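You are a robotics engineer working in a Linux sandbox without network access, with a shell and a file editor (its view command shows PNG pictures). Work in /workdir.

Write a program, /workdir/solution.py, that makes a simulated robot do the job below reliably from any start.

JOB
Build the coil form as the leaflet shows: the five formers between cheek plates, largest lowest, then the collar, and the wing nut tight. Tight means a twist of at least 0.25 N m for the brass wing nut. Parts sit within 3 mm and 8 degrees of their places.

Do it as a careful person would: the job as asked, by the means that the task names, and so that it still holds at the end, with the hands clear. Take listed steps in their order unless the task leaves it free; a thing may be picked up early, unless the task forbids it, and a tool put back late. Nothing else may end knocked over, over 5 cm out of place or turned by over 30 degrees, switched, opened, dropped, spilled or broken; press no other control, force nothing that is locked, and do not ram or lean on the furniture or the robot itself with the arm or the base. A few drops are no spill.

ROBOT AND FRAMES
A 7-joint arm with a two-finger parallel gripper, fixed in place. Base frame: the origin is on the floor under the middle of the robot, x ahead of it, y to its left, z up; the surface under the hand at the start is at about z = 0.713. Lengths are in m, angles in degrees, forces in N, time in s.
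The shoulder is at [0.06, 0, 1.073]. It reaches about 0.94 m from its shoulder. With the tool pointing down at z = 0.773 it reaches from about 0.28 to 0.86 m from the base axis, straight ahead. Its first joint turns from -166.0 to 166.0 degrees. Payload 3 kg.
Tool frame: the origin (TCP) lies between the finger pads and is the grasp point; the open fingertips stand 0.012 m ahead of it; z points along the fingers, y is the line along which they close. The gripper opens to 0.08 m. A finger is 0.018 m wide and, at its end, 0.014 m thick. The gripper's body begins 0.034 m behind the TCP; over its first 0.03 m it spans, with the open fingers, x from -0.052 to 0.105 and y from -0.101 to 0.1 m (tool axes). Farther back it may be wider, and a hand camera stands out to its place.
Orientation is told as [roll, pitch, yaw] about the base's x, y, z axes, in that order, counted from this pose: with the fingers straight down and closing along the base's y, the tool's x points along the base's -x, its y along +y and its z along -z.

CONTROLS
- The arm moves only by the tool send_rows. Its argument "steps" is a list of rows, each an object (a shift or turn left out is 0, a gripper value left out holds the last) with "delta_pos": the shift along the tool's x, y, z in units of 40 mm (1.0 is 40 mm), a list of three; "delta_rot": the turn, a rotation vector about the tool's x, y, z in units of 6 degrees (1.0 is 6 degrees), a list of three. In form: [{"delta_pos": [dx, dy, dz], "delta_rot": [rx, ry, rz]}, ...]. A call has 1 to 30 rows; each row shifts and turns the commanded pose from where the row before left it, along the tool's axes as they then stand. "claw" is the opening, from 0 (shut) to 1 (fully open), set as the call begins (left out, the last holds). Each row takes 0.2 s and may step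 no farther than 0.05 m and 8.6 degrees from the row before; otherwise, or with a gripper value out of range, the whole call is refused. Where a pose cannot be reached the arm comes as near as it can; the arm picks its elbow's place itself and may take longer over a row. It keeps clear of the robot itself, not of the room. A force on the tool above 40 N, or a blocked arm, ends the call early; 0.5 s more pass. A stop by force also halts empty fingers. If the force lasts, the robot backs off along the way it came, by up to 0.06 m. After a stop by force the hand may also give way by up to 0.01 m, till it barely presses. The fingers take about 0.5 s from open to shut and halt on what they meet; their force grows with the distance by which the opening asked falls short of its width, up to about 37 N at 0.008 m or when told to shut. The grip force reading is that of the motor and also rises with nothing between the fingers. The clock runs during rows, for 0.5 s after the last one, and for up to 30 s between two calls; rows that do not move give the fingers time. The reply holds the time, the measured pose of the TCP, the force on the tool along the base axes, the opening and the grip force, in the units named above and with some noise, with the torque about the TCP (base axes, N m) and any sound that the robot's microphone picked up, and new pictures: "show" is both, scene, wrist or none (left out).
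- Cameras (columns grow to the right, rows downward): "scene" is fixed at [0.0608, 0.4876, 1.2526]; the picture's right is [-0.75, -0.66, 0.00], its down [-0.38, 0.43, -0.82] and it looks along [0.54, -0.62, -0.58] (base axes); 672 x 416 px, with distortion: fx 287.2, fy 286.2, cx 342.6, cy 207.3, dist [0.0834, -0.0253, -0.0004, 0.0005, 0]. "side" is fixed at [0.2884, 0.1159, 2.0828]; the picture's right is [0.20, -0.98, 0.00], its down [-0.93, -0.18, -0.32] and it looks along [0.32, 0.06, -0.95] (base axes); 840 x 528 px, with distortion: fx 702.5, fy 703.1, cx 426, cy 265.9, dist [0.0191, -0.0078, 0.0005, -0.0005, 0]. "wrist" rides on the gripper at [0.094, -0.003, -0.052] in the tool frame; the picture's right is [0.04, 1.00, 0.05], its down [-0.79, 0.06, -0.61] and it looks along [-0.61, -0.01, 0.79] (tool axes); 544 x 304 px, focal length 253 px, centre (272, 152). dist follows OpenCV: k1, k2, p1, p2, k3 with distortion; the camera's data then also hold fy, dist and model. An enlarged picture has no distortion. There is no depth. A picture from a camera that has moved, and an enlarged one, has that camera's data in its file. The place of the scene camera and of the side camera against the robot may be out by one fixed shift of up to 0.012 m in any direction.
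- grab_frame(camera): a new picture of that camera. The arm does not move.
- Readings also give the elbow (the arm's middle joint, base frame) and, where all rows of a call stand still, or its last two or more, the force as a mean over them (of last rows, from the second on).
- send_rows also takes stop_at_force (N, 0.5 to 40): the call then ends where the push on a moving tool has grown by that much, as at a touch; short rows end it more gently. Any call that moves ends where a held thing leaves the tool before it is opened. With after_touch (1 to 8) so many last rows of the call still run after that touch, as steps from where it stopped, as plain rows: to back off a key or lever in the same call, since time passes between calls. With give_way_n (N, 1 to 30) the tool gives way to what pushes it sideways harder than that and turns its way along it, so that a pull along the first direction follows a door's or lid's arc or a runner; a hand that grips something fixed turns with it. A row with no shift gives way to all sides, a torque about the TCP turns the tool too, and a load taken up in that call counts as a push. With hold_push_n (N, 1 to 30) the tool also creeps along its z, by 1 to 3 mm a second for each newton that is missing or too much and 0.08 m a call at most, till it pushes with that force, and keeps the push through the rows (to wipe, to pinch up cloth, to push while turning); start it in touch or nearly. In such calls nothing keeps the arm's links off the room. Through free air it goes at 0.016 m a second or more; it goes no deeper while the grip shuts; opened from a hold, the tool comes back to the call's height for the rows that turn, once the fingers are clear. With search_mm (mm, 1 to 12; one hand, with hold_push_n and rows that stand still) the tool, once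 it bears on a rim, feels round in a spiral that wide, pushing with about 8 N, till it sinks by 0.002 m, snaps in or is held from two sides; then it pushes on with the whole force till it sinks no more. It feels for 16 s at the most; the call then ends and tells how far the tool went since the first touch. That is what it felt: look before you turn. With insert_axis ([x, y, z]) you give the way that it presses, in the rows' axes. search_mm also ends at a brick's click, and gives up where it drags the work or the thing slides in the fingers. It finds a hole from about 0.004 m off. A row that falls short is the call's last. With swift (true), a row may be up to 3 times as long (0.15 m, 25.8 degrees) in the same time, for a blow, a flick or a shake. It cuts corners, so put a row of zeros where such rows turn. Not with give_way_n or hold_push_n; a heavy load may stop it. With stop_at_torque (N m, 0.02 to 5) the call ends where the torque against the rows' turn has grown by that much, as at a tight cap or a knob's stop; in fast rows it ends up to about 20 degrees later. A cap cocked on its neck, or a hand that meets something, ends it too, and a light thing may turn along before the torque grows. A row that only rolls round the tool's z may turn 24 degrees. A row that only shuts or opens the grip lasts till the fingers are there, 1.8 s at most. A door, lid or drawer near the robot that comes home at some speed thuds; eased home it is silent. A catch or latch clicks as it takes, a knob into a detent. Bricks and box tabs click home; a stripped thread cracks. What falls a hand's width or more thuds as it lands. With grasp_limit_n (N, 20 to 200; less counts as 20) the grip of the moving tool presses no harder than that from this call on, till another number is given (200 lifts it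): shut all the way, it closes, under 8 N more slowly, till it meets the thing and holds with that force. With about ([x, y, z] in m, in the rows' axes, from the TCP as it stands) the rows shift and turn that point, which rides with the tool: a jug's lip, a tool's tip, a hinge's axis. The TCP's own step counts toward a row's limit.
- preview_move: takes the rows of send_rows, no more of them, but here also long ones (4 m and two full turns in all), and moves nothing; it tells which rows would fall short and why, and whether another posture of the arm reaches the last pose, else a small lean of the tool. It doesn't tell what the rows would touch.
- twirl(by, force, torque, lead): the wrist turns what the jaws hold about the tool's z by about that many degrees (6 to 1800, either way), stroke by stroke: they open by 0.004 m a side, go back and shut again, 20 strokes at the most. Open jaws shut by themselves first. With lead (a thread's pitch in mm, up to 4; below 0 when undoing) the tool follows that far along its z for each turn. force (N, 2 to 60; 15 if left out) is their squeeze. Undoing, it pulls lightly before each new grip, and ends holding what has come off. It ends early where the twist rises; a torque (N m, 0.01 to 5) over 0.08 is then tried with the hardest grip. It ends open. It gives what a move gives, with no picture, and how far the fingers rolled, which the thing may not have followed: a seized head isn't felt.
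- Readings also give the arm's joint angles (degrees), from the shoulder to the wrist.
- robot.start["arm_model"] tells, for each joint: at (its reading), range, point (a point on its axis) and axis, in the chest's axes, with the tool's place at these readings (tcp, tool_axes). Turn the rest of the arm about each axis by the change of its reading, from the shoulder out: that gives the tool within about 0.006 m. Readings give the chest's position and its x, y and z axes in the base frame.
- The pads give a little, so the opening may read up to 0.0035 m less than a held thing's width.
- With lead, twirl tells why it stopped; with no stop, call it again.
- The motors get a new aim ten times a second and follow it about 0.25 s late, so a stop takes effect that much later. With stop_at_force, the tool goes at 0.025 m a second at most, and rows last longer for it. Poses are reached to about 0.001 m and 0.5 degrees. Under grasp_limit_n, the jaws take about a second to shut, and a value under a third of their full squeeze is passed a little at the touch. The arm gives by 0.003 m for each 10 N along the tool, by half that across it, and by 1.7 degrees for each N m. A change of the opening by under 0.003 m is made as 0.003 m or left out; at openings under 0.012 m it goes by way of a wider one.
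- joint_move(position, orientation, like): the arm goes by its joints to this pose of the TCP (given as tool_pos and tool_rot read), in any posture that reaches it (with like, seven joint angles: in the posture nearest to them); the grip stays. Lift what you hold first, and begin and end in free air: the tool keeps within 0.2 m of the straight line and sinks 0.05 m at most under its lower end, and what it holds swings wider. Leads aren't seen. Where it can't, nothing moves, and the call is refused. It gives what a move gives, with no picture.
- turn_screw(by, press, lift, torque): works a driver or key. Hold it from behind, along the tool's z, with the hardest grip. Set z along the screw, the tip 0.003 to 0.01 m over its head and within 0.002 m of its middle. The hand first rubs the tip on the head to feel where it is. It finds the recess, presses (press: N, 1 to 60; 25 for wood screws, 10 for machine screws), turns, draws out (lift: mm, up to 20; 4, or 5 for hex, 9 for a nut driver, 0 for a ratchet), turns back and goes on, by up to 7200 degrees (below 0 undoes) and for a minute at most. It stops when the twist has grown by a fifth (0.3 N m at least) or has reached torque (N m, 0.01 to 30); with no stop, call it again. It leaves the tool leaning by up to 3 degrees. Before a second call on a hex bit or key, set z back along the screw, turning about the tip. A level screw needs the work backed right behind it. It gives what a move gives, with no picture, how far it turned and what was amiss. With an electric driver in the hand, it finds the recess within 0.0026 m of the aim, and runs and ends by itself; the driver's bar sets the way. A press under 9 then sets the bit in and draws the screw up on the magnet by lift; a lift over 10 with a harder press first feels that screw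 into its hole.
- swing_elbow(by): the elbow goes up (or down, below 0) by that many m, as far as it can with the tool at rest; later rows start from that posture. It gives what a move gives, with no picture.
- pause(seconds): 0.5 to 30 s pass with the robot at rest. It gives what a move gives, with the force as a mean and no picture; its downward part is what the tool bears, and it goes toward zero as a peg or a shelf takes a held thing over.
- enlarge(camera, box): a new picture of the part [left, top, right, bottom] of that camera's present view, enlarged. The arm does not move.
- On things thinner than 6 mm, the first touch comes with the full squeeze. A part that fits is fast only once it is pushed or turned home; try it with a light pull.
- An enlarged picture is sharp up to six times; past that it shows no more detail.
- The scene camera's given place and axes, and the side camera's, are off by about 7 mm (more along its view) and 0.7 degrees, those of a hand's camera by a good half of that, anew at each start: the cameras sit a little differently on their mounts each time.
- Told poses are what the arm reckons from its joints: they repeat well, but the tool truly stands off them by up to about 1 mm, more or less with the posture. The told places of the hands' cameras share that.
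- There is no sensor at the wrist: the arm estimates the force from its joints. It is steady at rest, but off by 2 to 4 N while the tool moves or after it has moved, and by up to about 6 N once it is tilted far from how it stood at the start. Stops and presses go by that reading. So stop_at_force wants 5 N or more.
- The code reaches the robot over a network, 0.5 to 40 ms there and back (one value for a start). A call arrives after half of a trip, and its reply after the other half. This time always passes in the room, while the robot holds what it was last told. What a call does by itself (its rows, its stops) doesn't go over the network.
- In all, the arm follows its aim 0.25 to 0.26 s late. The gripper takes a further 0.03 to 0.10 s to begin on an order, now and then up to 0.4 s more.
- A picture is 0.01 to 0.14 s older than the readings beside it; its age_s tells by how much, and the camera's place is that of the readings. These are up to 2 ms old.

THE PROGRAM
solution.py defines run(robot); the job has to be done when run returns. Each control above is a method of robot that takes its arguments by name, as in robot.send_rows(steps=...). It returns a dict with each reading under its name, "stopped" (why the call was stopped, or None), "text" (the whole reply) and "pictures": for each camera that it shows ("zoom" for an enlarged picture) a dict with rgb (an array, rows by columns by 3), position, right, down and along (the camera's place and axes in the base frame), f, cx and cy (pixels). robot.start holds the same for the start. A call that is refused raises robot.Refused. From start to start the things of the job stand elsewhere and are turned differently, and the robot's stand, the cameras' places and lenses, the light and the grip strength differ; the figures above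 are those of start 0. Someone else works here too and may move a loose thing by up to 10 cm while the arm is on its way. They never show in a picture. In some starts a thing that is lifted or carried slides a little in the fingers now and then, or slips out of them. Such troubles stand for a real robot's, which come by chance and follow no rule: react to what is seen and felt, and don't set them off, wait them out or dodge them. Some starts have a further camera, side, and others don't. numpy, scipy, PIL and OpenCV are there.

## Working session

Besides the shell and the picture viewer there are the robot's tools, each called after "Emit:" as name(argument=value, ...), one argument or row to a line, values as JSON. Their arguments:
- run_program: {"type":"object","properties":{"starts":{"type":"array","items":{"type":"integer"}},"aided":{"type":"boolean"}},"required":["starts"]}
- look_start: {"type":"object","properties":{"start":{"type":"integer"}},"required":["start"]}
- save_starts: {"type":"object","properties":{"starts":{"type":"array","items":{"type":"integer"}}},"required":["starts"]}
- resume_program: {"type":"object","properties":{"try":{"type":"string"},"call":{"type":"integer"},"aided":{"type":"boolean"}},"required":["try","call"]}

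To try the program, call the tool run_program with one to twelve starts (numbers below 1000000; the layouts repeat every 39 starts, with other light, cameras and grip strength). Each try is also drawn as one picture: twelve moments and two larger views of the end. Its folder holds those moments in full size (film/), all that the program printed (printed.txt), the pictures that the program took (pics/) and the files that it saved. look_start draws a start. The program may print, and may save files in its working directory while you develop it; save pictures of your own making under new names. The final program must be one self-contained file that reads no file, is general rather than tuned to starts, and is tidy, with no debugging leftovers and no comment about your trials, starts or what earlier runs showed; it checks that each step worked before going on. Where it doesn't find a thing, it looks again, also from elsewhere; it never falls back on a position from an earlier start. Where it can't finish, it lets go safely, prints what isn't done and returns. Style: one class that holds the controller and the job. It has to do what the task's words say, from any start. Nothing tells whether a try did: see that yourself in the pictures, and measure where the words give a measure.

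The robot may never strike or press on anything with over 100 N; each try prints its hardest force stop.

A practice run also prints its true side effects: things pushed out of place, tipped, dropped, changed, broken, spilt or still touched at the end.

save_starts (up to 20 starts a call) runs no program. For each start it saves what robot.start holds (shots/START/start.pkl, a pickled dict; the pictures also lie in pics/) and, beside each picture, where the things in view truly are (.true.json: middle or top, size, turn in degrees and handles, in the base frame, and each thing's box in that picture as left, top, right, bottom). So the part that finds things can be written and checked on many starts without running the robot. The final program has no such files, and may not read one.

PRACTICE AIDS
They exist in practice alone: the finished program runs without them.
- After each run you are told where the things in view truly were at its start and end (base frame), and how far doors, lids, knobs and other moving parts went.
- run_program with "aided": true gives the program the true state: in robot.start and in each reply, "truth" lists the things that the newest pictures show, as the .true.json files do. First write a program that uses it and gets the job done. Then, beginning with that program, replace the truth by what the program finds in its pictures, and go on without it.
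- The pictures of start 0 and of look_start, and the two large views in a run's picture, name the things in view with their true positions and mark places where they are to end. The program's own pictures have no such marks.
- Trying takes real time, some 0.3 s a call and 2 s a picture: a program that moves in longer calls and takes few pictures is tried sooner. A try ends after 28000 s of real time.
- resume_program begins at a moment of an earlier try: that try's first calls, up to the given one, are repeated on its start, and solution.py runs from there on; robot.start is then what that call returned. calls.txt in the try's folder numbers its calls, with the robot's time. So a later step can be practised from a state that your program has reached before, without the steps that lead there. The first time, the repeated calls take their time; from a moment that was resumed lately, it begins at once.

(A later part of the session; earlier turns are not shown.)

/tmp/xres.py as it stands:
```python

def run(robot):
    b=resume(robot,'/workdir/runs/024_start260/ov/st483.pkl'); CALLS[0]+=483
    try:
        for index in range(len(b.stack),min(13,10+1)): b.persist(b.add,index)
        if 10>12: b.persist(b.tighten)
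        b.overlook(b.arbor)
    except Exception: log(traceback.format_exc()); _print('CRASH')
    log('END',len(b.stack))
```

```bash
cd /workdir && sed -n 480,990p src/c_job.py
```

```text
            step = max(0.0, self.on_arbor(BOARD_TOP)[2, 3] - lowest(self.shapes[kind], pose))
            roll = np.degrees(pose[2, 1] - np.copysign(step / (width + 0.016), pose[2, 1]))
            rolls = {0: 0.8, roll.clip(-14, 14): 0}
        for (cost, end, back, lean), (roll, extra) in itertools.product(ways, rolls.items()):
            height = tips + tip_depth(lean) - width / 2 * abs(np.radians(roll))
            yield cost + extra, turn(x=-roll) @ turn(z=end) @ shift(-back, 0, height) @ hand_pose(0, lean), width

    def release_height(self, grip):
        """How far over its seat a part so held must be let go, for the post to clear the hand."""
        heights, depth = np.arange(0, 0.13, 0.002), 0.0
        for half, top in [(8, SHOULDER), (-8, SHOULDER), (4, STUD_TOP), (-4, STUD_TOP)]:
            points = carry(grip, box((half * MM * self.scale,), (0,), heights))
            met = [(points @ faces[:, :3].T + faces[:, 3]).max(1) < 0.003 for faces in hand_shape(80)["solids"]]
            free = heights[np.any(met, 0)].min(initial=heights[-1])
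            depth = max(depth, self.on_arbor(top)[2, 3] - free - self.seat(len(self.stack))[2, 3])
        return depth

    def seat_for(self, kind, grip):
        """Of the poses in which a part fits its seat, the easiest with this grip: (strain, pose)."""
        seat, lift = self.seat(len(self.stack)), self.on_arbor(STUD_TOP + 25)[2, 3]
        seats = [seat @ turn(z=spin) for spin in range(0, 360, 180 if kind in SLABS else 30)]

        def ease(pose):
            tool = pose @ inverse(grip)
            twist = posture(tool, self.shoulder)[3] - (START_TWIST if kind == NUT else 0)
            return self.strain(tool, shift(z=lift - pose[2, 3]) @ tool) + abs(twist) / 3000

        return min([(ease(pose), pose) for pose in seats], key=lambda choice: choice[0])

    def doubt(self, tool):
        """About how many of the fingers come down where a finger was when a grip went wrong."""
        tips = box((0,), (-0.03, 0.03), (0.012,))
        return sum(np.exp(-((carry(tool, tips)[:, None] - carry(other, tips)) ** 2).sum(2) / 0.012 ** 2).sum()
                   for other in self.barred)

    def clutter(self, thing, points):
        """How much shows at some points by a part that lies oddly, such as battens or a board's rim."""
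        if self.laid_out(thing["kind"], thing["pose"]) and not self.barred:
            return 0.0
        back, eye = inverse(thing["pose"]), self.overview["camera"][:3, 3]
        own = [hidden(faces, carry(back, points), carry(back, eye), 0.003)
               for faces in self.shapes[thing["kind"]]["solids"]]
        return 8 * np.mean(sample(self.overview, project(self.overview, points)[None]) * ~np.any(own, 0))

    def risk(self, thing, tool, width):
        """How likely the fingers, on either side of a width, are to come down on something."""
        across = width / 2 + np.linspace(0.004, 0.02, 9)
        soles = box(np.linspace(-0.011, 0.011, 12), np.r_[across, -across], (0.009,))
        return self.doubt(tool) + self.clutter(thing, carry(tool, soles))

    def plan_grip(self, thing, pose=None):
        """The best way to take a part to the arbor: (cost, tool in the part's frame, width, opening)."""
        kind, pose = thing["kind"], thing["pose"] if pose is None else pose
        ways, best = [], (np.inf, None, None, None)
        for cost, tool, width in self.grips(kind, pose) if tilt_of(pose) < 45 else []:
            strain = self.strain(pose @ tool)
            if strain < 1:
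                strain = max(strain, self.seat_for(kind, inverse(tool))[0])
            if strain < 1 and self.doubt(pose @ tool) < 1.5:
                fall = max(0.0, self.release_height(inverse(tool)) - 0.015)
                ways.append((cost + strain + fall * 30 + self.risk(thing, pose @ tool, width), tool, width))
        obstacles = self.obstacles(pose, thing)
        for cost, tool, width in sorted(ways, key=lambda way: way[0]):
            if cost < best[0]:
                room = gap((hand_shape(round(width / MM)), pose @ tool), obstacles)
                cost += max(0.0, 0.008 - room) ** 2 * 8e4
                if room > 0.0015 and cost < best[0]:
                    best = cost, tool, width, width + min(max(room, 0.003), 0.012)
        return best

    def close_in(self, thing, tool, opening):
        """Brings the fingers just over a part, with a last look at it; gives the tool's pose at it."""
        before = thing["pose"]
        self.travel(self.drawn_in(self.raised(before @ tool)), claw=opening / 0.08)
        met = self.touch(shift(z=0.045) @ before @ tool, 12)
        if not met and (not self.confirm(thing, [self.closeup]) or apart(before, thing["pose"]) > 0.005
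                        or np.linalg.norm(rotation_vector(thing["pose"] @ inverse(before))) > 7):
            raise RuntimeError(f"the {thing['kind']} is not where it was")
        goal = thing["pose"] @ tool
        self.barred.append(goal)
        if met or self.touch(shift(z=0.018) @ goal, 12):
            raise RuntimeError(f"something is in the way over the {thing['kind']}")
        self.settle(shift(z=0.018) @ goal)
        return goal

    def grasp(self, thing, tool, width, opening):
        """Grips a part and lifts it a little."""
        kind, goal = thing["kind"], self.close_in(thing, tool, opening)
        if self.touch(goal):
            tips = box((-0.009, 0.009), (-width / 2, width / 2), (0.012,))
            heights = carry(inverse(thing["pose"]) @ self.aim, tips)[:, 2].reshape(2, 2)
            bite = self.shapes[kind]["corners"][:, 2].max() - heights.min(0).max()
            if self.aim[2, 3] - goal[2, 3] > 0.004 and (kind == NUT or bite < 0.003):
                raise RuntimeError(f"the fingers landed on something beside the {kind}")
            self.move(shift(z=0.0005) @ self.aim)
        grip = inverse(self.tool()) @ thing["pose"]
        grip[1, 3] = 0
        self.jaws(0)
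        if abs(self.reading["grip_width"] + 0.001 - width) > 0.0028:
            self.jaws(opening)
            raise RuntimeError(f"the fingers did not close on the {kind}")
        self.forget(thing)
        self.held, self.barred = dict(thing, grip=grip, width=width, opening=opening, tries=0), []
        if self.touch(shift(z=0.025) @ self.aim, 12):
            raise RuntimeError(f"the {kind} did not come up freely")

    def choose(self, kind):
        """Finds the handiest part of a kind, checks on its neighbours and measures it from two sides."""
        def awkwardness(thing):
            pose = thing["pose"]
            covered = gap((self.shapes[kind], shift(z=0.005) @ pose), self.obstacles(pose, thing)) < -0.001
            return apart(pose, self.arbor) > 0.09, covered, self.plan_grip(thing)[0] - 2 * self.laid_out(kind, pose)

        for _ in range(3):
            self.search(kind, 1)
            if not self.known(kind):
                break
            thing = min(self.known(kind), key=awkwardness)
            self.survey(thing["pose"], kind)
            if any(thing is other for other in self.loose) and self.confirm(thing):
                self.move(self.drawn_in(self.beside(self.aim, 0, 0.12)))
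                if self.confirm(thing, [self.closeup]):
                    return thing
        raise RuntimeError(f"the {kind} was not found")

    def fetch(self, kind):
        """Picks up a part of a kind, first righting it or sliding it if it lies badly."""
        for _ in range(5):
            thing = self.choose(kind)
            if len(self.barred) % 4 == 3 and self.slide(thing):
                continue
            cost, *way = self.plan_grip(thing)
            if cost < np.inf:
                return self.grasp(thing, *way)
            right = self.tip_nut if kind == NUT else self.topple
            if not (right(thing) or self.slide(thing)):
                self.barred = []
                break
        raise RuntimeError(f"the {kind} cannot be gripped as it lies")

    def presses(self, kind, pose):
        """Ways to set the fingertips on a part's top, as (cost, tool in the part's frame, opening)."""
        half = self.shapes[kind]["corners"].max(0) / [1, 1, 2]

        def extent(direction):
            return (half / (abs(direction) + 1e-6)).min()

        top = carry(pose, UP * half) + UP * extent(pose[2, :3])
        outward = unit((pose - self.arbor)[:3, 3] * [1, 1, 0])
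        outward *= min(half[1], extent(outward @ pose[:3, :3])) / 2
        for heading, lean, out in itertools.product(range(0, 360, 15), (-12, 0, 20, 30, 40), (0, 1)):
            tool = shift(*top + out * outward) @ hand_pose(heading, lean)
            tool = inverse(pose) @ tool @ shift(0.009 * np.sign(lean), 0, -0.012)
            room = extent(tool[:3, 1]) if kind in SLABS else 0
            opening = np.clip(2 * room - 0.024 - 0.02 * out, 0.004, 0.07)
            yield (0.07 - opening) * 10 + out, tool, opening

    def slides(self, thing):
        """Where a part could be slid to, as (cost, new pose)."""
        kind, pose = thing["kind"], thing["pose"]
        shape, obstacles = self.shapes[kind], self.obstacles(pose, thing)
        spins, pulls, far = (0, 20, 40, 70), (12, 25, 45, 75), 60
        if kind == PLATE and self.laid_out(kind, pose):
            spins, pulls, far = (0, 15, 30), (0, 7, 20), 12  # it had best stay on its battens
        ways = np.roll(range(-180, 180, 45), 3 * len(self.barred))  # each time another comes first
        for spin, pull, way in itertools.product({*spins, *np.negative(spins)}, pulls, ways):
            goal = spun(self.beside(pose, *carry(turn(z=way), [pull * MM, 0, 0])[:2]), spin)
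            halfway = frame(spun(pose, spin / 2)[:3, :3], (pose + goal)[:3, 3] / 2)
            room = min(gap((shape, goal), obstacles), gap((shape, halfway), obstacles) + 0.003, 0.003)
            crowding = (0.003 - room) * 400 + 3 * self.clutter(thing, carry(goal, shape["edges"][:, 0]))
            yield abs(spin) / 60 + pull / far + crowding + (way != ways[0]), goal

    def plan_slide(self, thing):
        """How to slide a part to where it can be gripped: (cost, tool in its frame, opening, new pose)."""
        kind, pose = thing["kind"], thing["pose"]
        obstacles = self.obstacles(pose, thing)
        plan_next = self.plan_grip if tilt_of(pose) < 45 else self.plan_tip if kind == NUT else self.plan_topple

        def fits(tool, opening):
            return self.strain(tool) < 1 and gap((hand_shape(round(opening / MM)), tool), obstacles) > 0

        hands = sorted(self.presses(kind, pose), key=lambda hand: hand[0] + self.strain(pose @ hand[1]))
        hands = [(cost, tool, opening) for cost, tool, opening in hands if fits(pose @ tool, opening)]
        best = np.inf, None, None, None
        for cost, goal in sorted(self.slides(thing), key=lambda slide: slide[0])[:120 if hands else 0]:
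            if cost < best[0]:
                cost += plan_next(thing, goal)[0]
            for effort, tool, opening in hands if cost < best[0] else []:
                total = cost + effort + self.strain(pose @ tool, goal @ tool)
                if total < best[0] and fits(goal @ tool, opening):
                    best = total, tool, opening, goal
        return best

    def slide(self, thing):
        """Slides and turns a part with the fingertips on its top; False if there is no way to."""
        cost, tool, opening, goal = self.plan_slide(thing)
        if cost < np.inf:
            start = self.close_in(thing, tool, opening)
            if not self.touch(shift(z=-0.012) @ start):
                raise RuntimeError(f"the top of the {thing['kind']} is not where it was seen")
            self.forget(thing)
            press = shift(z=self.aim[2, 3] - start[2, 3] - 0.002)
            self.advance(press @ start, press @ goal @ tool, stride=0.004, swing=3, stop_at_force=25)
            self.move(shift(z=0.02) @ self.aim)
        return cost < np.inf

    def plan_topple(self, thing, pose):
        """How to lay flat a part on edge by a rising push: (cost, tool in its frame before and after)."""
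        shape, obstacles = self.shapes[thing["kind"]], self.obstacles(pose, thing)
        _, height, thickness = np.ptp(shape["corners"], axis=0)
        middle = shift(*carry(pose, UP * thickness / 2)) @ turn(z=np.degrees(np.arctan2(pose[1, 2], pose[0, 2])))
        best = np.inf, None, None
        for side, heading, lean in itertools.product((0, 180), (90, -90), range(-10, 41, 10)):
            onward = middle @ turn(z=side)
            tools = [onward @ shift(x - thickness / 2, 0, rise * height + tip_depth(lean)) @ hand_pose(heading, lean)
                     for x, rise in [(0.022, 0.1), (0.052, 0.6)]]
            fallen = onward @ shift(height / 2 + thickness, 0, thickness - height / 2) @ turn(y=90)
            crowded = gap((shape, fallen @ inverse(onward) @ pose), obstacles) < 0.003
            cost = self.strain(*tools) + abs(lean) / 60 + self.doubt(tools[0]) + 2 * crowded
            if (tilt_of(pose) > 45 and cost < best[0] and self.strain(*tools) < 1
                    and min(gap((hand_shape(50), tool), obstacles) for tool in tools) > 0.001):
                best = cost, *[inverse(pose) @ tool for tool in tools]
        return best

    def topple(self, thing):
        """Lays flat a part that stands on edge; False if there is no way to."""
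        cost, before, after = self.plan_topple(thing, thing["pose"])
        if cost < np.inf:
            if self.touch(self.close_in(thing, before, 0.05)):
                raise RuntimeError(f"the fingers landed on something beside the {thing['kind']}")
            self.forget(thing)
            self.touch(thing["pose"] @ after, 8)
            self.move(shift(z=0.03) @ self.aim)
        return cost < np.inf

    def plan_tip(self, nut, pose):
        """How to tip a lying nut towards its foot: (cost, tool in its frame, its pose on a clear spot)."""
        shape, tilt, best = self.shapes[NUT], tilt_of(pose), (np.inf, None, None)
        wings = shift(*carry(pose, [0, 0, 0.015 * self.scale]))
        wings = wings @ turn(z=np.degrees(np.arctan2(pose[1, 0], pose[0, 0])) - np.copysign(90, pose[2, 1]))
        clear = shift(*np.median([self.last_seen[kind][:3, 3] for kind in FORMERS], 0))
        # Let go at a tilt of 30 degrees it falls on its foot; at more it lies ready for another go.
        for side, lean, left in itertools.product((1, -1), (-12, 5, 25), (30, 85, 120, tilt)):
            tool = wings @ hand_pose(90 - 90 * side, lean) @ shift(lean / 4 * MM, 0, -0.012)
            tool[2, 3] = lowest(shape, pose) + tip_depth(lean) - 0.002
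            if (tilt > 45 and -13 < lean + side * (tilt - left) < 52 and self.doubt(tool) < 1
                    and gap((hand_shape(55), tool), self.obstacles(pose, nut)) > 0.001):
                for heading in range(0, 360, 30):
                    tipped = clear @ turn(z=heading) @ turn(y=left - tilt) @ inverse(wings) @ pose
                    tipped = shift(z=clear[2, 3] - lowest(shape, tipped)) @ tipped
                    strains = [self.strain(tool), self.strain(tipped @ inverse(pose) @ tool),
                               self.strain(clear @ hand_pose(heading, -12)) if left > 45 else 0]
                    cost = sum(strains) + left / 30 + max(5, lean) / 15 + self.risk(nut, tool, 0.044)
                    if max(strains) < 1 and cost < best[0]:
                        best = cost, inverse(pose) @ tool, tipped
        return best

    def tip_nut(self, nut):
        """Takes a lying nut by the tips of its wings and stands it up; False if there is no way to."""
        cost, tool, tipped = self.plan_tip(nut, nut["pose"])
        if cost < np.inf:
            self.grasp(nut, tool, 0.044 * self.scale, 0.044 * self.scale + 0.013)
            self.put_down(tipped)
        return cost < np.inf

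    def put_down(self, pose):
        """Sets the held part down at a pose and lets go."""
        tool = pose @ inverse(self.held["grip"])
        self.travel(self.drawn_in(self.raised(tool)))
        if not self.touch(shift(z=0.02) @ tool, 10):
            self.touch(shift(z=-0.002) @ tool, 6)
        self.last_seen[self.held["kind"]] = pose
        self.let_go(self.held["opening"])
        self.move(shift(z=0.03) @ self.aim)

    def measure_grip(self):
        """Sees how the part now lies between the fingers."""
        kind, expected = self.held["kind"], self.tool() @ self.held["grip"]
        pose = self.inspect(kind, expected, 0.008, 0)
        if pose is None:
            raise RuntimeError(f"the {kind} is not seen in the fingers")
        # One picture tells the distance of a small part poorly, and what slides, slides downward.
        self.held["grip"] = inverse(self.tool()) @ (pose if kind in SLABS else self.plumb(pose, expected))

    def let_go(self, opening):
        self.held = None
        self.jaws(opening)

    # ------------------------------------------------------------ stacking

    def line_up(self):
        """Holds the part exactly over the stud; gives the tool's pose with the part in its seat."""
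        seat = inverse(self.arbor) @ self.seat_for(self.held["kind"], self.held["grip"])[1]
        self.check_arbor(seat @ inverse(self.held["grip"]))
        seat = self.arbor @ seat
        depth = self.on_arbor(STUD_TOP)[2, 3] - seat[2, 3]
        self.move(self.raised(seat @ inverse(self.held["grip"])))
        self.measure_grip()
        self.settle(shift(z=depth + 0.004) @ seat @ inverse(self.held["grip"]))
        return seat @ inverse(self.held["grip"])

    def thread_on(self):
        """Lowers the part down the post as far as the hand can follow, and lets go."""
        kind, seated = self.held["kind"], self.line_up()
        goal = shift(z=max(0.0005, self.release_height(self.held["grip"]))) @ seated
        if kind in SLABS:
            self.pass_shoulder(goal)
        for aside in (0, 0, 0) if kind in SLABS else (0, 1.2, -2.4):
            if aside:
                self.settle(shift(z=0.003) @ self.tool() @ shift(aside * MM))
            goal[:2, 3] = self.tool()[:2, 3]
            if not self.touch(goal, 8) or self.aim[2, 3] < goal[2, 3] + 0.005:
                break
        else:
            if kind == COLLAR:
                raise RuntimeError("the collar did not go over the stud")
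        self.let_go(self.held["width"] + 0.012)
        self.astray = True
        self.move(self.raised(self.aim))
        if not self.accept(kind):
            raise RuntimeError(f"the {kind} is not in its seat")

    def pass_shoulder(self, deepest):
        """Eases the part over the top of the post, wriggling it if it catches there."""
        def down_to(height):
            sink = self.on_arbor(height)[2, 3] - (deepest @ self.held["grip"])[2, 3]
            return shift(z=max(0.0, sink)) @ deepest

        if self.touch(down_to(SHOULDER + 5), 8):
            raise RuntimeError(f"the {self.held['kind']} did not go over the stud")
        goal = down_to(SHOULDER - 3)
        part = goal @ self.held["grip"]
        self.move(goal, stride=0.002)
        for radius in (0.8, 1.5, None):
            self.measure_grip()
            pose = self.tool() @ self.held["grip"]
            if pose[2, 3] < part[2, 3] + 0.002 and tilt_of(pose) < 3:
                return
            if radius and tilt_of(pose) < 3:
                ring = [nudged(part, radius * np.array([np.cos(a), np.sin(a), 0, 0, 0, 1.5 * np.sin(2 * a)]))
                        for a in np.radians(range(0, 360, 45))]
                self.move(*[pose @ inverse(part) @ goal for pose in ring], goal)
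        raise RuntimeError(f"the {self.held['kind']} did not go over the post")

    def accept(self, kind):
        """Counts a part as stacked if it is seen in its seat."""
        seat = self.seat(len(self.stack))
        pose = self.inspect(kind, seat, 0.004, 0)
        if pose is None or apart(pose, seat) > 0.0025 or abs((pose - seat)[2, 3]) > 0.0035 or tilt_of(pose) > 4:
            return False
        self.stack.append(kind)
        self.astray = False
        return True

    def trace_part(self, kind):
        """Finds a part that has left the hand: in its seat, caught on the arbor or on the bench."""
        self.check_arbor(inverse(self.arbor) @ self.on_arbor(STUD_TOP + 40)
                         @ hand_pose(self.bearing(self.arbor) - yaw_of(self.arbor) + 180, 10))
        if kind != NUT and self.accept(kind):
            return
        seat = self.seat(len(self.stack))
        perches = [(self.on_arbor(SHOULDER + 2), 0.008), (self.on_arbor(STUD_TOP), 0.008)]
        for perch, half in perches + [(seat, 0.048)] * (kind != PLATE):
            pose = self.inspect(kind, perch, half, 90)
            if pose is not None and pose[2, 3] > seat[2, 3] - 0.003:
                self.loose.append({"kind": kind, "pose": pose})
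                break
        else:
            self.search(kind, len(self.known(kind)) + self.missing()[kind])
        self.astray = False

    # ------------------------------------------------------------ the wing nut

    def screwed(self, tool, degrees):
        """A pose carried round the stud and down its thread."""
        return self.arbor @ shift(z=-LEAD * degrees / 360) @ turn(z=-degrees) @ inverse(self.arbor) @ tool

    def start_nut(self):
        """Sets the nut on the stud and turns it till a light pull shows that the thread holds it."""
        if not self.touch(self.line_up(), 6):
            raise RuntimeError("the wing nut missed the stud")
        start = self.aim
        for _ in range(3):
            self.move(*[self.screwed(shift(z=-0.002) @ start, angle) for angle in range(0, 201, 50)])
            before = self.tool()
            self.move(shift(z=0.0025) @ before)
            if self.tool()[2, 3] < before[2, 3] + 0.0015:
                self.let_go(0.06)
                self.stack.append(NUT)
                self.nut_height = self.on_arbor(STUD_TOP - 2)[2, 3]
                return
            self.move(*[self.screwed(shift(z=0.001) @ start, angle) for angle in (100, 0)])
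        raise RuntimeError("the wing nut did not take the thread")

    def regrip_nut(self):
        """Winds the open hand back, sees how the nut stands and grips its hub."""
        hub = shift(z=0.003 + tip_depth(0)) @ DOWN
        ready = upright(self.seat_for(NUT, inverse(hub))[1], self.nut_height)
        if apart(self.aim, ready) > 0.005:
            self.travel(ready @ hub, claw=0.75)
        over = shift(z=0.03) @ ready @ hub
        self.move(shift(z=over[2, 3] - self.aim[2, 3]) @ self.aim, over)
        seen = self.inspect(NUT, ready, 0.006, 90)
        if seen is None:
            raise RuntimeError("the wing nut is not seen on the stud")
        self.nut_height = self.plumb(seen, ready)[2, 3]
        nut = shift(*ready[:2, 3], self.nut_height) @ turn(z=yaw_of(seen))
        nut = min((nut, spun(nut, 180)), key=lambda pose: abs(posture(pose @ hub, self.shoulder)[3] + 90))
        self.settle(shift(z=0.012) @ nut @ hub)
        if self.touch(nut @ hub):
            self.move(shift(z=0.0015) @ self.aim)
        self.jaws(0)
        if abs(self.reading["grip_width"] - 0.017 * self.scale) > 0.003:
            raise RuntimeError("the fingers did not close on the wing nut's hub")

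    def try_twist(self):
        """Turns the nut on a little and lets go; gives its twist, as the fall in the torque read."""
        self.jaws(0)
        self.move(self.screwed(self.aim, 6))
        twist = self.reading["ft_torque"][2]
        self.jaws(0.06)
        return twist - self.reading["ft_torque"][2]

    def tighten(self):
        """Runs the nut down stroke by stroke, till it sits on the collar and resists firmly."""
        for _ in range(40):
            self.regrip_nut()
            stroke = 65 - posture(self.aim, self.shoulder)[3]
            down = self.nut_height < self.seat(ORDER.index(NUT))[2, 3] + 0.003
            self.advance(self.screwed(self.aim, stroke), swing=6 if down else 12, stop_at_torque=0.4)
            for _ in range(5):
                twist = self.try_twist()
                if twist >= TIGHT and down:
                    return
                if twist >= TIGHT:
                    raise RuntimeError("the wing nut jams before it is down")
                if twist < 0.12:
                    break
        raise RuntimeError("the wing nut does not get tight")

    # ------------------------------------------------------------ the job

    def recover(self):
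        """Gets the hand clear after a step that did not work."""
        if self.held and self.reading["grip_width"] < self.held["width"] - 0.006:
            self.last_seen[self.held["kind"]] = self.tool()
            self.held, self.astray = None, True
        if NUT in self.stack:
            self.jaws(0.06)
        if not self.advance(self.raised(self.aim), stride=0.02):
            self.advance(self.beside(self.aim, -0.03, 0), self.raised(self.beside(self.aim, -0.08, 0)), stride=0.01)

    def persist(self, step, *arguments):
        """Runs a step, and runs it afresh if it does not work."""
        for attempt in range(1, ATTEMPTS + 1):
            try:
                if attempt > 1:
                    self.recover()
                return step(*arguments)
            except self.troubles as trouble:
                if attempt == ATTEMPTS:
                    raise
                print(f"Trying again: {trouble}.")

    def add(self, index):
        """Puts the part with this number in the order on the arbor."""
        kind = ORDER[index]
        if self.astray:
            self.trace_part(kind)
        if len(self.stack) > index:
            return
        if self.held and (self.held["tries"] > 2 or self.seat_for(kind, self.held["grip"])[0] >= 1):
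            self.put_down(self.held["pose"])
        if not self.held:
            self.fetch(kind)
        self.held["tries"] += 1
        if kind == NUT:
            self.start_nut()
        else:
            self.thread_on()

    def give_up(self, trouble):
        """Tells what is not done, sets down what is held and takes the hand clear."""
        left = [f"fit the {kind}" for kind in ORDER[len(self.stack):]] + ["tighten the wing nut"]
        print(f"Stopped, as {trouble}. Not done: {', '.join(left)}.")
        self.recover()
        if self.held:
            self.put_down(self.held["pose"])
            self.recover()

    def build(self):
        try:
            self.persist(self.calibrate)
            for index in range(len(ORDER)):
                self.persist(self.add, index)
            self.persist(self.tighten)
        except self.troubles as trouble:
            self.give_up(trouble)
        else:
            print("The coil form is built and the wing nut is tight.")
            self.overlook(self.arbor)


def run(robot):
    builder = CoilFormBuilder(robot)
    try:
        builder.build()
    except builder.troubles as trouble:
        print(f"The hand did not get well clear: {trouble}.")
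```

```bash
cd /workdir && cat dev/wrap.py && cat dev/xres.py && cat dev/xdrop.py && cat dev/sum.sh dev/l.sh dev/res.sh dev/ed.py && sh dev/mk.sh && tail -12 solution.py
```

```text
# ======== development wrapper
import pickle,time,os,sys,traceback
np.set_printoptions(suppress=True,linewidth=200,precision=1)
LOG=open('log.txt','w'); T0=time.time(); os.makedirs('ov',exist_ok=True); NFIT=[0]; CALLS=[0]; CLOCK=[0]
def log(*a):
    LOG.write('%d %.0f '%(CALLS[0],CLOCK[0])+' '.join(str(x) for x in a)+'\n'); LOG.flush()
_print=print
def print(*a): log('PRINT',*a); _print(*a)
def P(p): return None if p is None else '%s y%.1f t%.1f'%(p[:3,3]*1e3,yaw_of(p),tilt_of(p))
def draw(view,shape,pose):
    im=view['rgb'][...,::-1].copy(); Q,T=seen_edges(shape,pose,view['camera'][:3,3],view['covers'])
    for u in project(view,carry(pose,Q)):
        if abs(u).max()<5000: cv2.circle(im,tuple(int(a*16) for a in u),10,(255,0,255),-1,cv2.LINE_AA,4)
    return im
strip=lambda v:{k:a for k,a in v.items() if k not in('image','field')}
_fit=fit; _locate=locate
def fit(shape,pose,views,*a,**k):
    s,p=_fit(shape,pose,views,*a,**k); who=sys._getframe(1).f_code.co_name
    return (s,p) if who in('locate','<genexpr>') or (who=='spot_arbor' and s>.6) else note(shape,pose,views,s,p,who)
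def locate(shape,pose,views,*a):
    s,p=_locate(shape,pose,views,*a); x=''
    if agreement(shape,p,views)>.5: x='share %.2f'%colour_share(shape,p,views[0])
    return (s,p) if sys._getframe(1).f_code.co_name=='scan_for_nut' else note(shape,pose,views,s,p,sys._getframe(2).f_code.co_name,x)
def note(shape,pose,views,s,p,who,x=""):
    NFIT[0]+=1
    kind=[n for n,h in B[0].shapes.items() if h is shape]; kind=kind[0].split()[0] if kind else '?'
    LAST[0]=s
    log('  fit',NFIT[0],who,kind,'%.2f'%s,'d',(p[:3,3]-pose[:3,3])*1e3,rotation_vector(p@inverse(pose)),x)
    cv2.imwrite('ov/%03d_%s_%s.jpg'%(NFIT[0],who,kind),np.vstack([draw(v,shape,p) for v in views]),[1,85])
    if s<.6 or who in KEEP: pickle.dump((kind,pose,p,[dict(strip(v),covers=[({'solids':c['solids']},q) for c,q in v['covers']]) for v in views],B[0].scale,B[0].tool()),open('ov/%03d.pkl'%NFIT[0],'wb'))
    return s,p
B=[None]; LAST=[0]; KEEP=('measure_grip',)
class Spy:
    def __init__(s,r): s.r=r; s.start=r.start; s.Refused=r.Refused; s.truth=[]
    def __getattr__(s,n):
        def f(**k):
            CALLS[0]+=1; r=getattr(s.r,n)(**k); CLOCK[0]=r.get('time_s',CLOCK[0])
            if r.get('truth'): s.truth=r['truth']
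            if 'tool_pos' in r:
                extra=[l for l in r['text'].split('\n') if l.split(':')[0] not in('time_s','tool_pos','tool_rot','wrist_force','ft_torque','grip_width','finger_force','joint angles','elbow','chest position','chest axes') and not l.startswith(('joints allow','mean force','stops so far'))]
                o={a:b for a,b in k.items() if a!='steps'}
                if n!='swing_elbow' and (extra or r['stopped'] or set(o)-{'claw'} or o.get('claw')==0): log('  call',n,o,np.array(r['tool_pos'])*1e3,'F',r['wrist_force'],'Tz',r['ft_torque'][2],'w',r['grip_width'],'q7',r['joint angles'][6],' | '.join(extra)[:260])
            return r
        return f
class Dev(CoilFormBuilder):
    def save(s,name): pickle.dump({k:v for k,v in s.__dict__.items() if k!='robot'},open(name+'.pkl','wb')); log('SAVED',name)
    def calibrate(s):
        super().calibrate(); log('CAL',P(s.arbor),'s %.4f'%s.scale,s.mount[:3,3]*1e3,rotation_vector(s.mount).round(2).tolist(),'real %.0f'%(time.time()-T0))
    def add(s,kind):
        log('ADD',len(s.stack),ORDER[kind],'real %.0f cpu %.0f'%(time.time()-T0,time.process_time()))
        s.save('st%d'%CALLS[0]); super().add(kind)
    def save(s,name): pickle.dump({k:v for k,v in s.__dict__.items() if k not in('robot','shapes','reading','troubles')}|{'lens':strip(s.lens)},open('ov/'+name+'.pkl','wb'))
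    def grasp(s,thing,tool,width,opening):
        log(' grasp',thing['kind'],P(thing['pose']),'tool',P(tool),'open %.1f'%((opening-width)*1e3),'fall %.0f'%(s.release_height(inverse(tool))*1e3),np.array(posture(thing['pose']@tool,s.shoulder))*[1e3,1,1,1]); super().grasp(thing,tool,width,opening)
    def candidates(s,kind,*a):
        t=time.process_time(); c=super().candidates(kind,*a)
        if kind==NUT: log('  nutc',len(c),'%.1fs'%(time.process_time()-t),[P(p) for p in c if s.vacant(kind,p)][:4])
        return c
    def plan_slide(s,thing):
        t0=time.process_time(); c,t,o,g=super().plan_slide(thing); log(' drag','%.2f'%c,P(thing['pose']),'to',P(g),'tool',P(t),o,'%.1fs'%(time.process_time()-t0)); return c,t,o,g
    def topple(s,t):
        c,a,b=s.plan_topple(t,t['pose']); log(' topple','%.2f'%c,P(t['pose']),a is not None and P(t['pose']@a)); return super().topple(t)
    def try_twist(s):
        t=super().try_twist(); log('  twist','%.2f'%t,'h %.1f'%((s.nut_height-s.seat(12)[2,3])*1e3)); return t
    def advance(s,*g,**k):
        ok=super().advance(*g,**k); q=s.reading['joint angles']; p=posture(s.tool(),s.shoulder)
        if abs(q[4])>100 or abs(q[6]-p[3])>45: log('  WOUND',q,np.array(p))
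        return ok
    def recover(s):
        s.robot.grab_frame(camera='scene'); log('  TRUTH',[(e['name'].split()[0],*[round(x*1e3) for x in e['centre']],e['yaw'],e['tilt']) for e in s.robot.truth if 'leaflet' not in e['name']]); super().recover()
    def survey(s,spot,kinds=()):
        super().survey(spot,kinds); log(' survey',spot[:2,3]*1e3,'missing',dict(s.missing()))
def resume(robot,path):
    b=Dev.__new__(Dev); b.__dict__.update(pickle.load(open(path,'rb'))); b.robot=Spy(robot); b.troubles=RuntimeError,robot.Refused; b.shapes=kit_shapes(b.scale); b.lens=make_view(b.lens); B[0]=b; b.__dict__.setdefault('overview',dict(b.lens,image=0*b.lens['image'][...,0]))
    b.reading=b.robot.send_rows(steps=[{}]); return b
def run(robot):
    b=B[0]=Dev(Spy(robot))
    try: b.build()
    except Exception: log(traceback.format_exc()); _print('CRASH')
    b.robot.grab_frame(camera='scene'); b.save('end'); log('END',b.stack and len(b.stack),'real %.0f cpu %.0f'%(time.time()-T0,time.process_time()))

def run(robot):
    import glob
    def near(f):
        d=os.path.dirname(os.path.dirname(f)); c=os.path.basename(f)[2:-4]
        t=[l.split()[1] for l in open(d+'/log.txt') if l.startswith(c+' ')]
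        return abs(float(t[0])-robot.start['time_s'])<1.1 and np.linalg.norm(pickle.load(open(f,'rb'))['aim'][:3,3]-robot.start['tool_pos'])<.002 if t else False
    f=sorted(f for f in glob.glob('/workdir/runs/0[2-9]*/ov/st*.pkl') if near(f))[0]; log(f)
    b=resume(robot,f); CALLS[0]+=int(os.path.basename(f)[2:-4]); b.barred=[]
    try:
        b.persist(b.add,len(b.stack))
        b.overlook(b.arbor)
    except Exception: log(traceback.format_exc()); _print('CRASH')
    log('END',len(b.stack))

class Dev(Dev):
    dropped=None
    def check_arbor(s,stance):
        if s.dropped is None: s.dropped=set(); s.rng=np.random.default_rng(int(abs(s.arbor[0,3])*1e7))
        if s.held and len(s.stack) not in s.dropped:
            s.dropped.add(len(s.stack))
            if s.rng.random()<(0.5 if s.held['kind']==PLATE else 1):
                st=sorted([s.drawn_in(s.raised(s.arbor@stance@shift(y=y))) for y in (.08,-.08)],key=lambda p:apart(p,s.aim))
                g=[s.aim,s.raised(s.aim),s.raised(st[0])]; rows=[r for a,b in zip(g,g[1:]) for r in s.rows(a,b,.035,8)]
                k=s.rng.integers(0,len(rows)-1)
                for i in range(0,k,30): s.reading=s.robot.send_rows(steps=rows[i:min(k,i+30)])
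                s.reading=s.robot.send_rows(steps=rows[k:k+2],claw=1.0); s.aim=s.tool(); s.jaws(0)
                log('DROP',s.held['kind'],k,len(rows),P(s.aim)); raise RuntimeError('DROPPED '+s.held['kind'])
        super().check_arbor(stance)
# short summary of the logs of a run
for d in /workdir/runs/$1*; do echo "== $(basename $d)"; grep -h "PRINT\|END\|^[A-Za-z.]*Error\|^[A-Za-z.]*Refused" $d/log.txt | cut -c1-${2:-150}; grep -h " twist " $d/log.txt | awk '{printf "%s ",$4}'; echo " wound $(grep -c WOUND $d/log.txt)"; done
# l.sh run_start from to [width]
awk -v a=$2 -v b=$3 '$1>=a && $1<=b' /workdir/runs/$1/log.txt | sed "s/stopped in row/STOP/; s/the force on the tool changed by.*//; s/call send_rows//; s/'stop_at_force'/saf/; s/'//g; s/  */ /g; s/ hsv.*//" | grep -v "genexpr\|TRUTH" | cut -c1-${4:-200}
# res.sh run_start call [last index] [extra file]
cat > /tmp/xres.py <<X

def run(robot):
    b=resume(robot,'/workdir/runs/$1/ov/st$2.pkl'); CALLS[0]+=$2
    try:
        for index in range(len(b.stack),min(13,${3:-13}+1)): b.persist(b.add,index)
        if ${3:-13}>12: b.persist(b.tighten)
        b.overlook(b.arbor)
    except Exception: log(traceback.format_exc()); _print('CRASH')
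    log('END',len(b.stack))
X
sh /workdir/dev/mk.sh dev/wrap.py $4 /tmp/xres.py
"""usage: from ed import *; rep(file, old, new); meth(name, text) replaces a method in c_job"""
import re
F={'a':'/workdir/src/a_geometry.py','b':'/workdir/src/b_vision.py','c':'/workdir/src/c_job.py','w':'/workdir/dev/wrap.py'}
def rep(f,old,new):
    s=open(F[f]).read(); assert s.count(old)==1,(s.count(old),old); open(F[f],'w').write(s.replace(old,new))
def span(s,name,ind):
    i=s.index('\n'+ind+'def '+name+'(')+1
    m=re.compile(r'\n\n+(?='+ind+r'(def |# --|@)|\S)').search(s,i)
    return i,(m.start()+1 if m else len(s))
def meth(name,text,f='c',ind='    '):
    s=open(F[f]).read(); i,j=span(s,name,ind); text=text.strip('\n')
    open(F[f],'w').write(s[:i]+text+'\n'+s[j:] if text else s[:i]+s[j:].lstrip('\n'))
def after(name,text,f='c',ind='    '):
    s=open(F[f]).read(); i,j=span(s,name,ind); open(F[f],'w').write(s[:j]+('\n' if ind else '\n\n')+text.strip('\n')+'\n'+s[j:])
def func(f,name,text): meth(name,text,f,'')
            self.give_up(trouble)
        else:
            print("The coil form is built and the wing nut is tight.")
            self.overlook(self.arbor)


def run(robot):
    builder = CoilFormBuilder(robot)
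    try:
        builder.build()
    except builder.troubles as trouble:
        print(f"The hand did not get well clear: {trouble}.")
```

Emit:
run_program(
  starts=[312,316,321,323,327,340],
  aided=false,
)

```text
start 312: the program ran to its end; ended at 900 s after 618 calls; force stops 0; side effects: none; picture: runs/038_start312/film.png
truly, at the start (base frame, m): former arbor middle [0.701, 0.192, 0.785], turned -118.0 degrees; brown cheek plate middle [0.575, 0.512, 0.734], turned 96.0 degrees; red coil former middle [0.695, -0.09, 0.729], turned -95.0 degrees; brown cheek plate middle [0.618, 0.43, 0.734], turned -89.0 degrees; yellow coil former middle [0.8, -0.15, 0.729], turned -19.0 degrees; brown cheek plate middle [0.655, 0.358, 0.734], turned -75.0 degrees; green coil former middle [0.777, -0.026, 0.729], turned 25.0 degrees; brown cheek plate middle [0.706, 0.566, 0.734], turned -75.0 degrees; blue coil former middle [0.683, -0.153, 0.729], turned -36.0 degrees; brown cheek plate middle [0.741, 0.495, 0.734], turned -60.0 degrees; white coil former middle [0.685, -0.032, 0.729], turned 55.0 degrees; brown cheek plate middle [0.779, 0.414, 0.734], turned 118.0 degrees; clamp collar middle [0.578, -0.021, 0.728], turned 4.0 degrees; brass wing nut middle [0.578, -0.116, 0.733], turned 27.0 degrees; cheek board middle [0.678, 0.463, 0.722], turned -65.0 degrees
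truly, at the end (base frame, m): former arbor middle [0.701, 0.192, 0.785], turned -118.0 degrees; brown cheek plate middle [0.701, 0.192, 0.781], turned -118.0 degrees; red coil former middle [0.701, 0.193, 0.754], turned -118.0 degrees; brown cheek plate middle [0.701, 0.192, 0.8], turned 62.0 degrees; yellow coil former middle [0.701, 0.192, 0.772], turned 63.0 degrees; brown cheek plate middle [0.701, 0.192, 0.818], turned -118.0 degrees; green coil former middle [0.701, 0.192, 0.791], turned -118.0 degrees; brown cheek plate middle [0.701, 0.192, 0.836], turned -121.0 degrees; blue coil former middle [0.701, 0.192, 0.809], turned 61.0 degrees; brown cheek plate middle [0.701, 0.192, 0.745], turned 61.0 degrees; white coil former middle [0.701, 0.192, 0.827], turned 62.0 degrees; brown cheek plate middle [0.701, 0.193, 0.763], turned -118.0 degrees; clamp collar middle [0.701, 0.192, 0.844], turned 126.0 degrees; brass wing nut middle [0.701, 0.192, 0.86], turned -30.0 degrees; cheek board middle [0.678, 0.463, 0.722], turned -65.0 degrees; former board middle [0.708, -0.092, 0.718], turned -92.0 degrees
Trying again: the green former is not where it was.
Trying again: the wing nut is not seen in the fingers.
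Trying again: the wing nut is not seen in the fingers.
The coil form is built and the wing nut is tight.

start 316: the program ran to its end; ended at 1219 s after 799 calls; force stops 1, the hardest at 40 N; side effects: none; picture: runs/038_start316/film.png
truly, at the start (base frame, m): former arbor middle [0.524, 0.469, 0.777], turned -129.0 degrees; brown cheek plate middle [0.188, 0.669, 0.721], turned 139.0 degrees; red coil former middle [0.664, 0.32, 0.717], turned 157.0 degrees; brown cheek plate middle [0.252, 0.618, 0.721], turned 158.0 degrees; yellow coil former middle [0.753, 0.333, 0.717], turned 108.0 degrees; brown cheek plate middle [0.324, 0.566, 0.721], turned -43.0 degrees; green coil former middle [0.686, 0.416, 0.717], turned 88.0 degrees; brown cheek plate middle [0.268, 0.77, 0.721], turned 159.0 degrees; blue coil former middle [0.662, 0.229, 0.717], turned 108.0 degrees; brown cheek plate middle [0.338, 0.727, 0.721], turned -15.0 degrees; white coil former middle [0.608, 0.378, 0.717], turned 122.0 degrees; brown cheek plate middle [0.404, 0.675, 0.721], turned -36.0 degrees; clamp collar middle [0.581, 0.273, 0.715], turned -134.0 degrees; brass wing nut middle [0.609, 0.2, 0.719], turned -103.0 degrees; cheek board middle [0.296, 0.672, 0.71], turned -37.0 degrees
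truly, at the end (base frame, m): former arbor middle [0.524, 0.469, 0.777], turned -129.0 degrees; brown cheek plate middle [0.524, 0.469, 0.753], turned -131.0 degrees; red coil former middle [0.524, 0.469, 0.743], turned -129.0 degrees; brown cheek plate middle [0.524, 0.469, 0.772], turned 51.0 degrees; yellow coil former middle [0.524, 0.469, 0.763], turned -130.0 degrees; brown cheek plate middle [0.524, 0.469, 0.83], turned -130.0 degrees; green coil former middle [0.524, 0.469, 0.782], turned -130.0 degrees; brown cheek plate middle [0.524, 0.469, 0.734], turned -129.0 degrees; blue coil former middle [0.524, 0.469, 0.801], turned 51.0 degrees; brown cheek plate middle [0.524, 0.469, 0.791], turned 51.0 degrees; white coil former middle [0.524, 0.469, 0.82], turned 50.0 degrees; brown cheek plate middle [0.524, 0.47, 0.811], turned 50.0 degrees; clamp collar middle [0.523, 0.469, 0.838], turned 86.0 degrees; brass wing nut middle [0.524, 0.469, 0.855], turned -35.0 degrees; former board middle [0.678, 0.319, 0.705], turned -48.0 degrees; coil form leaflet middle [0.796, 0.659, 0.832], turned -44.0 degrees
Trying again: the cheek plate slipped out of the fingers.
Trying again: the red former is not where it was.
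Trying again: the fingers landed on something beside the wing nut.
Trying again: the wing nut is not where it was.
The coil form is built and the wing nut is tight.

start 321: the program ran to its end; ended at 1040 s after 696 calls; force stops 0; side effects: none; picture: runs/038_start321/film.png
truly, at the start (base frame, m): former arbor middle [0.35, 0.504, 0.791], turned -75.0 degrees; brown cheek plate middle [0.074, 0.747, 0.738], turned -67.0 degrees; red coil former middle [0.541, 0.326, 0.735], turned -22.0 degrees; brown cheek plate middle [0.124, 0.672, 0.738], turned 134.0 degrees; yellow coil former middle [0.656, 0.305, 0.735], turned -144.0 degrees; brown cheek plate middle [0.168, 0.598, 0.738], turned -30.0 degrees; green coil former middle [0.542, 0.419, 0.735], turned -75.0 degrees; brown cheek plate middle [0.2, 0.814, 0.738], turned -83.0 degrees; blue coil former middle [0.59, 0.251, 0.735], turned -148.0 degrees; brown cheek plate middle [0.245, 0.741, 0.738], turned -72.0 degrees; white coil former middle [0.478, 0.349, 0.735], turned 35.0 degrees; brown cheek plate middle [0.29, 0.672, 0.738], turned 97.0 degrees; clamp collar middle [0.464, 0.258, 0.733], turned 137.0 degrees; brass wing nut middle [0.478, 0.224, 0.737], turned -8.0 degrees; cheek board middle [0.18, 0.706, 0.728], turned -59.0 degrees
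truly, at the end (base frame, m): former arbor middle [0.35, 0.504, 0.791], turned -75.0 degrees; brown cheek plate middle [0.349, 0.504, 0.751], turned 104.0 degrees; red coil former middle [0.35, 0.504, 0.76], turned -76.0 degrees; brown cheek plate middle [0.35, 0.504, 0.769], turned -73.0 degrees; yellow coil former middle [0.35, 0.504, 0.778], turned -75.0 degrees; brown cheek plate middle [0.35, 0.504, 0.787], turned -75.0 degrees; green coil former middle [0.35, 0.504, 0.796], turned -75.0 degrees; brown cheek plate middle [0.35, 0.504, 0.842], turned -77.0 degrees; blue coil former middle [0.35, 0.504, 0.815], turned -78.0 degrees; brown cheek plate middle [0.35, 0.504, 0.824], turned 105.0 degrees; white coil former middle [0.35, 0.504, 0.833], turned 104.0 degrees; brown cheek plate middle [0.35, 0.504, 0.805], turned -75.0 degrees; clamp collar middle [0.35, 0.505, 0.85], turned 105.0 degrees; brass wing nut middle [0.35, 0.504, 0.866], turned -90.0 degrees; former board middle [0.564, 0.325, 0.724], turned -40.0 degrees; cheek board middle [0.179, 0.707, 0.728], turned -59.0 degrees
Trying again: the fingers landed on something beside the wing nut.
The coil form is built and the wing nut is tight.

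start 323: the program ran to its end; ended at 1027 s after 691 calls; force stops 0; side effects: none; picture: runs/038_start323/film.png
truly, at the start (base frame, m): former arbor middle [0.498, 0.455, 0.793], turned 62.0 degrees; brown cheek plate middle [0.193, 0.631, 0.733], turned 156.0 degrees; red coil former middle [0.636, 0.273, 0.729], turned 126.0 degrees; brown cheek plate middle [0.268, 0.589, 0.733], turned -29.0 degrees; yellow coil former middle [0.769, 0.318, 0.729], turned -88.0 degrees; brown cheek plate middle [0.34, 0.548, 0.733], turned 155.0 degrees; green coil former middle [0.63, 0.377, 0.729], turned 97.0 degrees; brown cheek plate middle [0.261, 0.74, 0.733], turned 161.0 degrees; blue coil former middle [0.682, 0.201, 0.729], turned 40.0 degrees; brown cheek plate middle [0.332, 0.7, 0.733], turned 161.0 degrees; white coil former middle [0.574, 0.291, 0.729], turned 142.0 degrees; brown cheek plate middle [0.401, 0.661, 0.733], turned 164.0 degrees; clamp collar middle [0.564, 0.203, 0.727], turned 2.0 degrees; brass wing nut middle [0.631, 0.189, 0.733], turned -71.0 degrees; cheek board middle [0.298, 0.645, 0.721], turned -29.0 degrees
truly, at the end (base frame, m): former arbor middle [0.497, 0.455, 0.793], turned 62.0 degrees; brown cheek plate middle [0.498, 0.455, 0.748], turned 62.0 degrees; red coil former middle [0.497, 0.455, 0.758], turned 61.0 degrees; brown cheek plate middle [0.498, 0.455, 0.788], turned -119.0 degrees; yellow coil former middle [0.498, 0.455, 0.778], turned 60.0 degrees; brown cheek plate middle [0.498, 0.455, 0.768], turned -118.0 degrees; green coil former middle [0.497, 0.455, 0.799], turned 61.0 degrees; brown cheek plate middle [0.497, 0.455, 0.809], turned -119.0 degrees; blue coil former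 middle [0.498, 0.455, 0.819], turned 61.0 degrees; brown cheek plate middle [0.498, 0.455, 0.849], turned -120.0 degrees; white coil former middle [0.498, 0.455, 0.839], turned 60.0 degrees; brown cheek plate middle [0.498, 0.455, 0.829], turned -119.0 degrees; clamp collar middle [0.497, 0.455, 0.858], turned -120.0 degrees; brass wing nut middle [0.497, 0.455, 0.876], turned -149.0 degrees; former board middle [0.659, 0.279, 0.717], turned -37.0 degrees; cheek board middle [0.298, 0.645, 0.721], turned -29.0 degrees
Trying again: the cheek plate did not go over the post.
Trying again: the cheek plate slipped out of the fingers.
Trying again: the collar is not where it was.
The coil form is built and the wing nut is tight.

start 327: the program ran to its end; ended at 898 s after 627 calls; force stops 0; side effects: none; picture: runs/038_start327/film.png
truly, at the start (base frame, m): former arbor middle [0.496, 0.498, 0.772], turned -161.0 degrees; brown cheek plate middle [0.199, 0.674, 0.723], turned 137.0 degrees; red coil former middle [0.611, 0.261, 0.718], turned 119.0 degrees; brown cheek plate middle [0.259, 0.607, 0.723], turned 163.0 degrees; yellow coil former middle [0.757, 0.276, 0.718], turned -99.0 degrees; brown cheek plate middle [0.318, 0.547, 0.723], turned 126.0 degrees; green coil former middle [0.664, 0.391, 0.718], turned 124.0 degrees; brown cheek plate middle [0.313, 0.775, 0.723], turned -66.0 degrees; blue coil former middle [0.636, 0.211, 0.718], turned 142.0 degrees; brown cheek plate middle [0.37, 0.712, 0.723], turned 133.0 degrees; white coil former middle [0.601, 0.336, 0.718], turned 174.0 degrees; brown cheek plate middle [0.424, 0.641, 0.723], turned 135.0 degrees; clamp collar middle [0.555, 0.286, 0.717], turned 174.0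 degrees; brass wing nut middle [0.581, 0.201, 0.72], turned -140.0 degrees
truly, at the end (base frame, m): former arbor middle [0.496, 0.498, 0.772], turned -161.0 degrees; brown cheek plate middle [0.496, 0.498, 0.785], turned -161.0 degrees; red coil former middle [0.496, 0.498, 0.741], turned 17.0 degrees; brown cheek plate middle [0.496, 0.498, 0.75], turned -163.0 degrees; yellow coil former middle [0.497, 0.498, 0.759], turned -162.0 degrees; brown cheek plate middle [0.497, 0.499, 0.733], turned -162.0 degrees; green coil former middle [0.497, 0.498, 0.776], turned 19.0 degrees; brown cheek plate middle [0.497, 0.498, 0.803], turned -161.0 degrees; blue coil former middle [0.496, 0.499, 0.794], turned -161.0 degrees; brown cheek plate middle [0.496, 0.498, 0.768], turned 19.0 degrees; white coil former middle [0.496, 0.498, 0.811], turned -161.0 degrees; brown cheek plate middle [0.497, 0.499, 0.82], turned -161.0 degrees; clamp collar middle [0.496, 0.499, 0.828], turned 31.0 degrees; brass wing nut middle [0.496, 0.498, 0.843], turned 124.0 degrees; cheek board middle [0.313, 0.66, 0.712], turned -48.0 degrees; former board middle [0.661, 0.302, 0.707], turned -56.0 degrees
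The coil form is built and the wing nut is tight.

start 340: the program ran to its end; ended at 917 s after 625 calls; force stops 0; side effects: none; picture: runs/038_start340/film.png
truly, at the start (base frame, m): former arbor middle [0.524, 0.519, 0.781], turned 41.0 degrees; brown cheek plate middle [0.153, 0.741, 0.725], turned 164.0 degrees; red coil former middle [0.748, 0.294, 0.72], turned 117.0 degrees; brown cheek plate middle [0.218, 0.682, 0.725], turned 137.0 degrees; yellow coil former middle [0.647, 0.336, 0.72], turned -94.0 degrees; brown cheek plate middle [0.265, 0.626, 0.725], turned 142.0 degrees; green coil former middle [0.71, 0.422, 0.72], turned 122.0 degrees; brown cheek plate middle [0.255, 0.837, 0.725], turned -30.0 degrees; blue coil former middle [0.675, 0.223, 0.72], turned -34.0 degrees; brown cheek plate middle [0.313, 0.778, 0.725], turned 136.0 degrees; white coil former middle [0.591, 0.41, 0.72], turned 88.0 degrees; brown cheek plate middle [0.373, 0.722, 0.725], turned 138.0 degrees; clamp collar middle [0.582, 0.299, 0.719], turned -9.0 degrees; brass wing nut middle [0.589, 0.226, 0.724], turned -73.0 degrees; former board middle [0.666, 0.334, 0.709], turned -60.0 degrees
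truly, at the end (base frame, m): former arbor middle [0.524, 0.519, 0.781], turned 41.0 degrees; brown cheek plate middle [0.524, 0.519, 0.757], turned 40.0 degrees; red coil former middle [0.524, 0.518, 0.747], turned 40.0 degrees; brown cheek plate middle [0.524, 0.519, 0.834], turned 39.0 degrees; yellow coil former middle [0.524, 0.519, 0.767], turned 41.0 degrees; brown cheek plate middle [0.524, 0.519, 0.815], turned 40.0 degrees; green coil former middle [0.524, 0.519, 0.786], turned 39.0 degrees; brown cheek plate middle [0.524, 0.519, 0.776], turned -139.0 degrees; blue coil former middle [0.524, 0.519, 0.805], turned 39.0 degrees; brown cheek plate middle [0.524, 0.519, 0.796], turned 40.0 degrees; white coil former middle [0.524, 0.519, 0.824], turned -140.0 degrees; brown cheek plate middle [0.524, 0.519, 0.738], turned 40.0 degrees; clamp collar middle [0.524, 0.519, 0.842], turned 130.0 degrees; brass wing nut middle [0.524, 0.519, 0.859], turned 33.0 degrees; former board middle [0.666, 0.334, 0.709], turned -60.0 degrees; coil form leaflet middle [0.79, 0.655, 0.836], turned -49.0 degrees
The coil form is built and the wing nut is tight.
```

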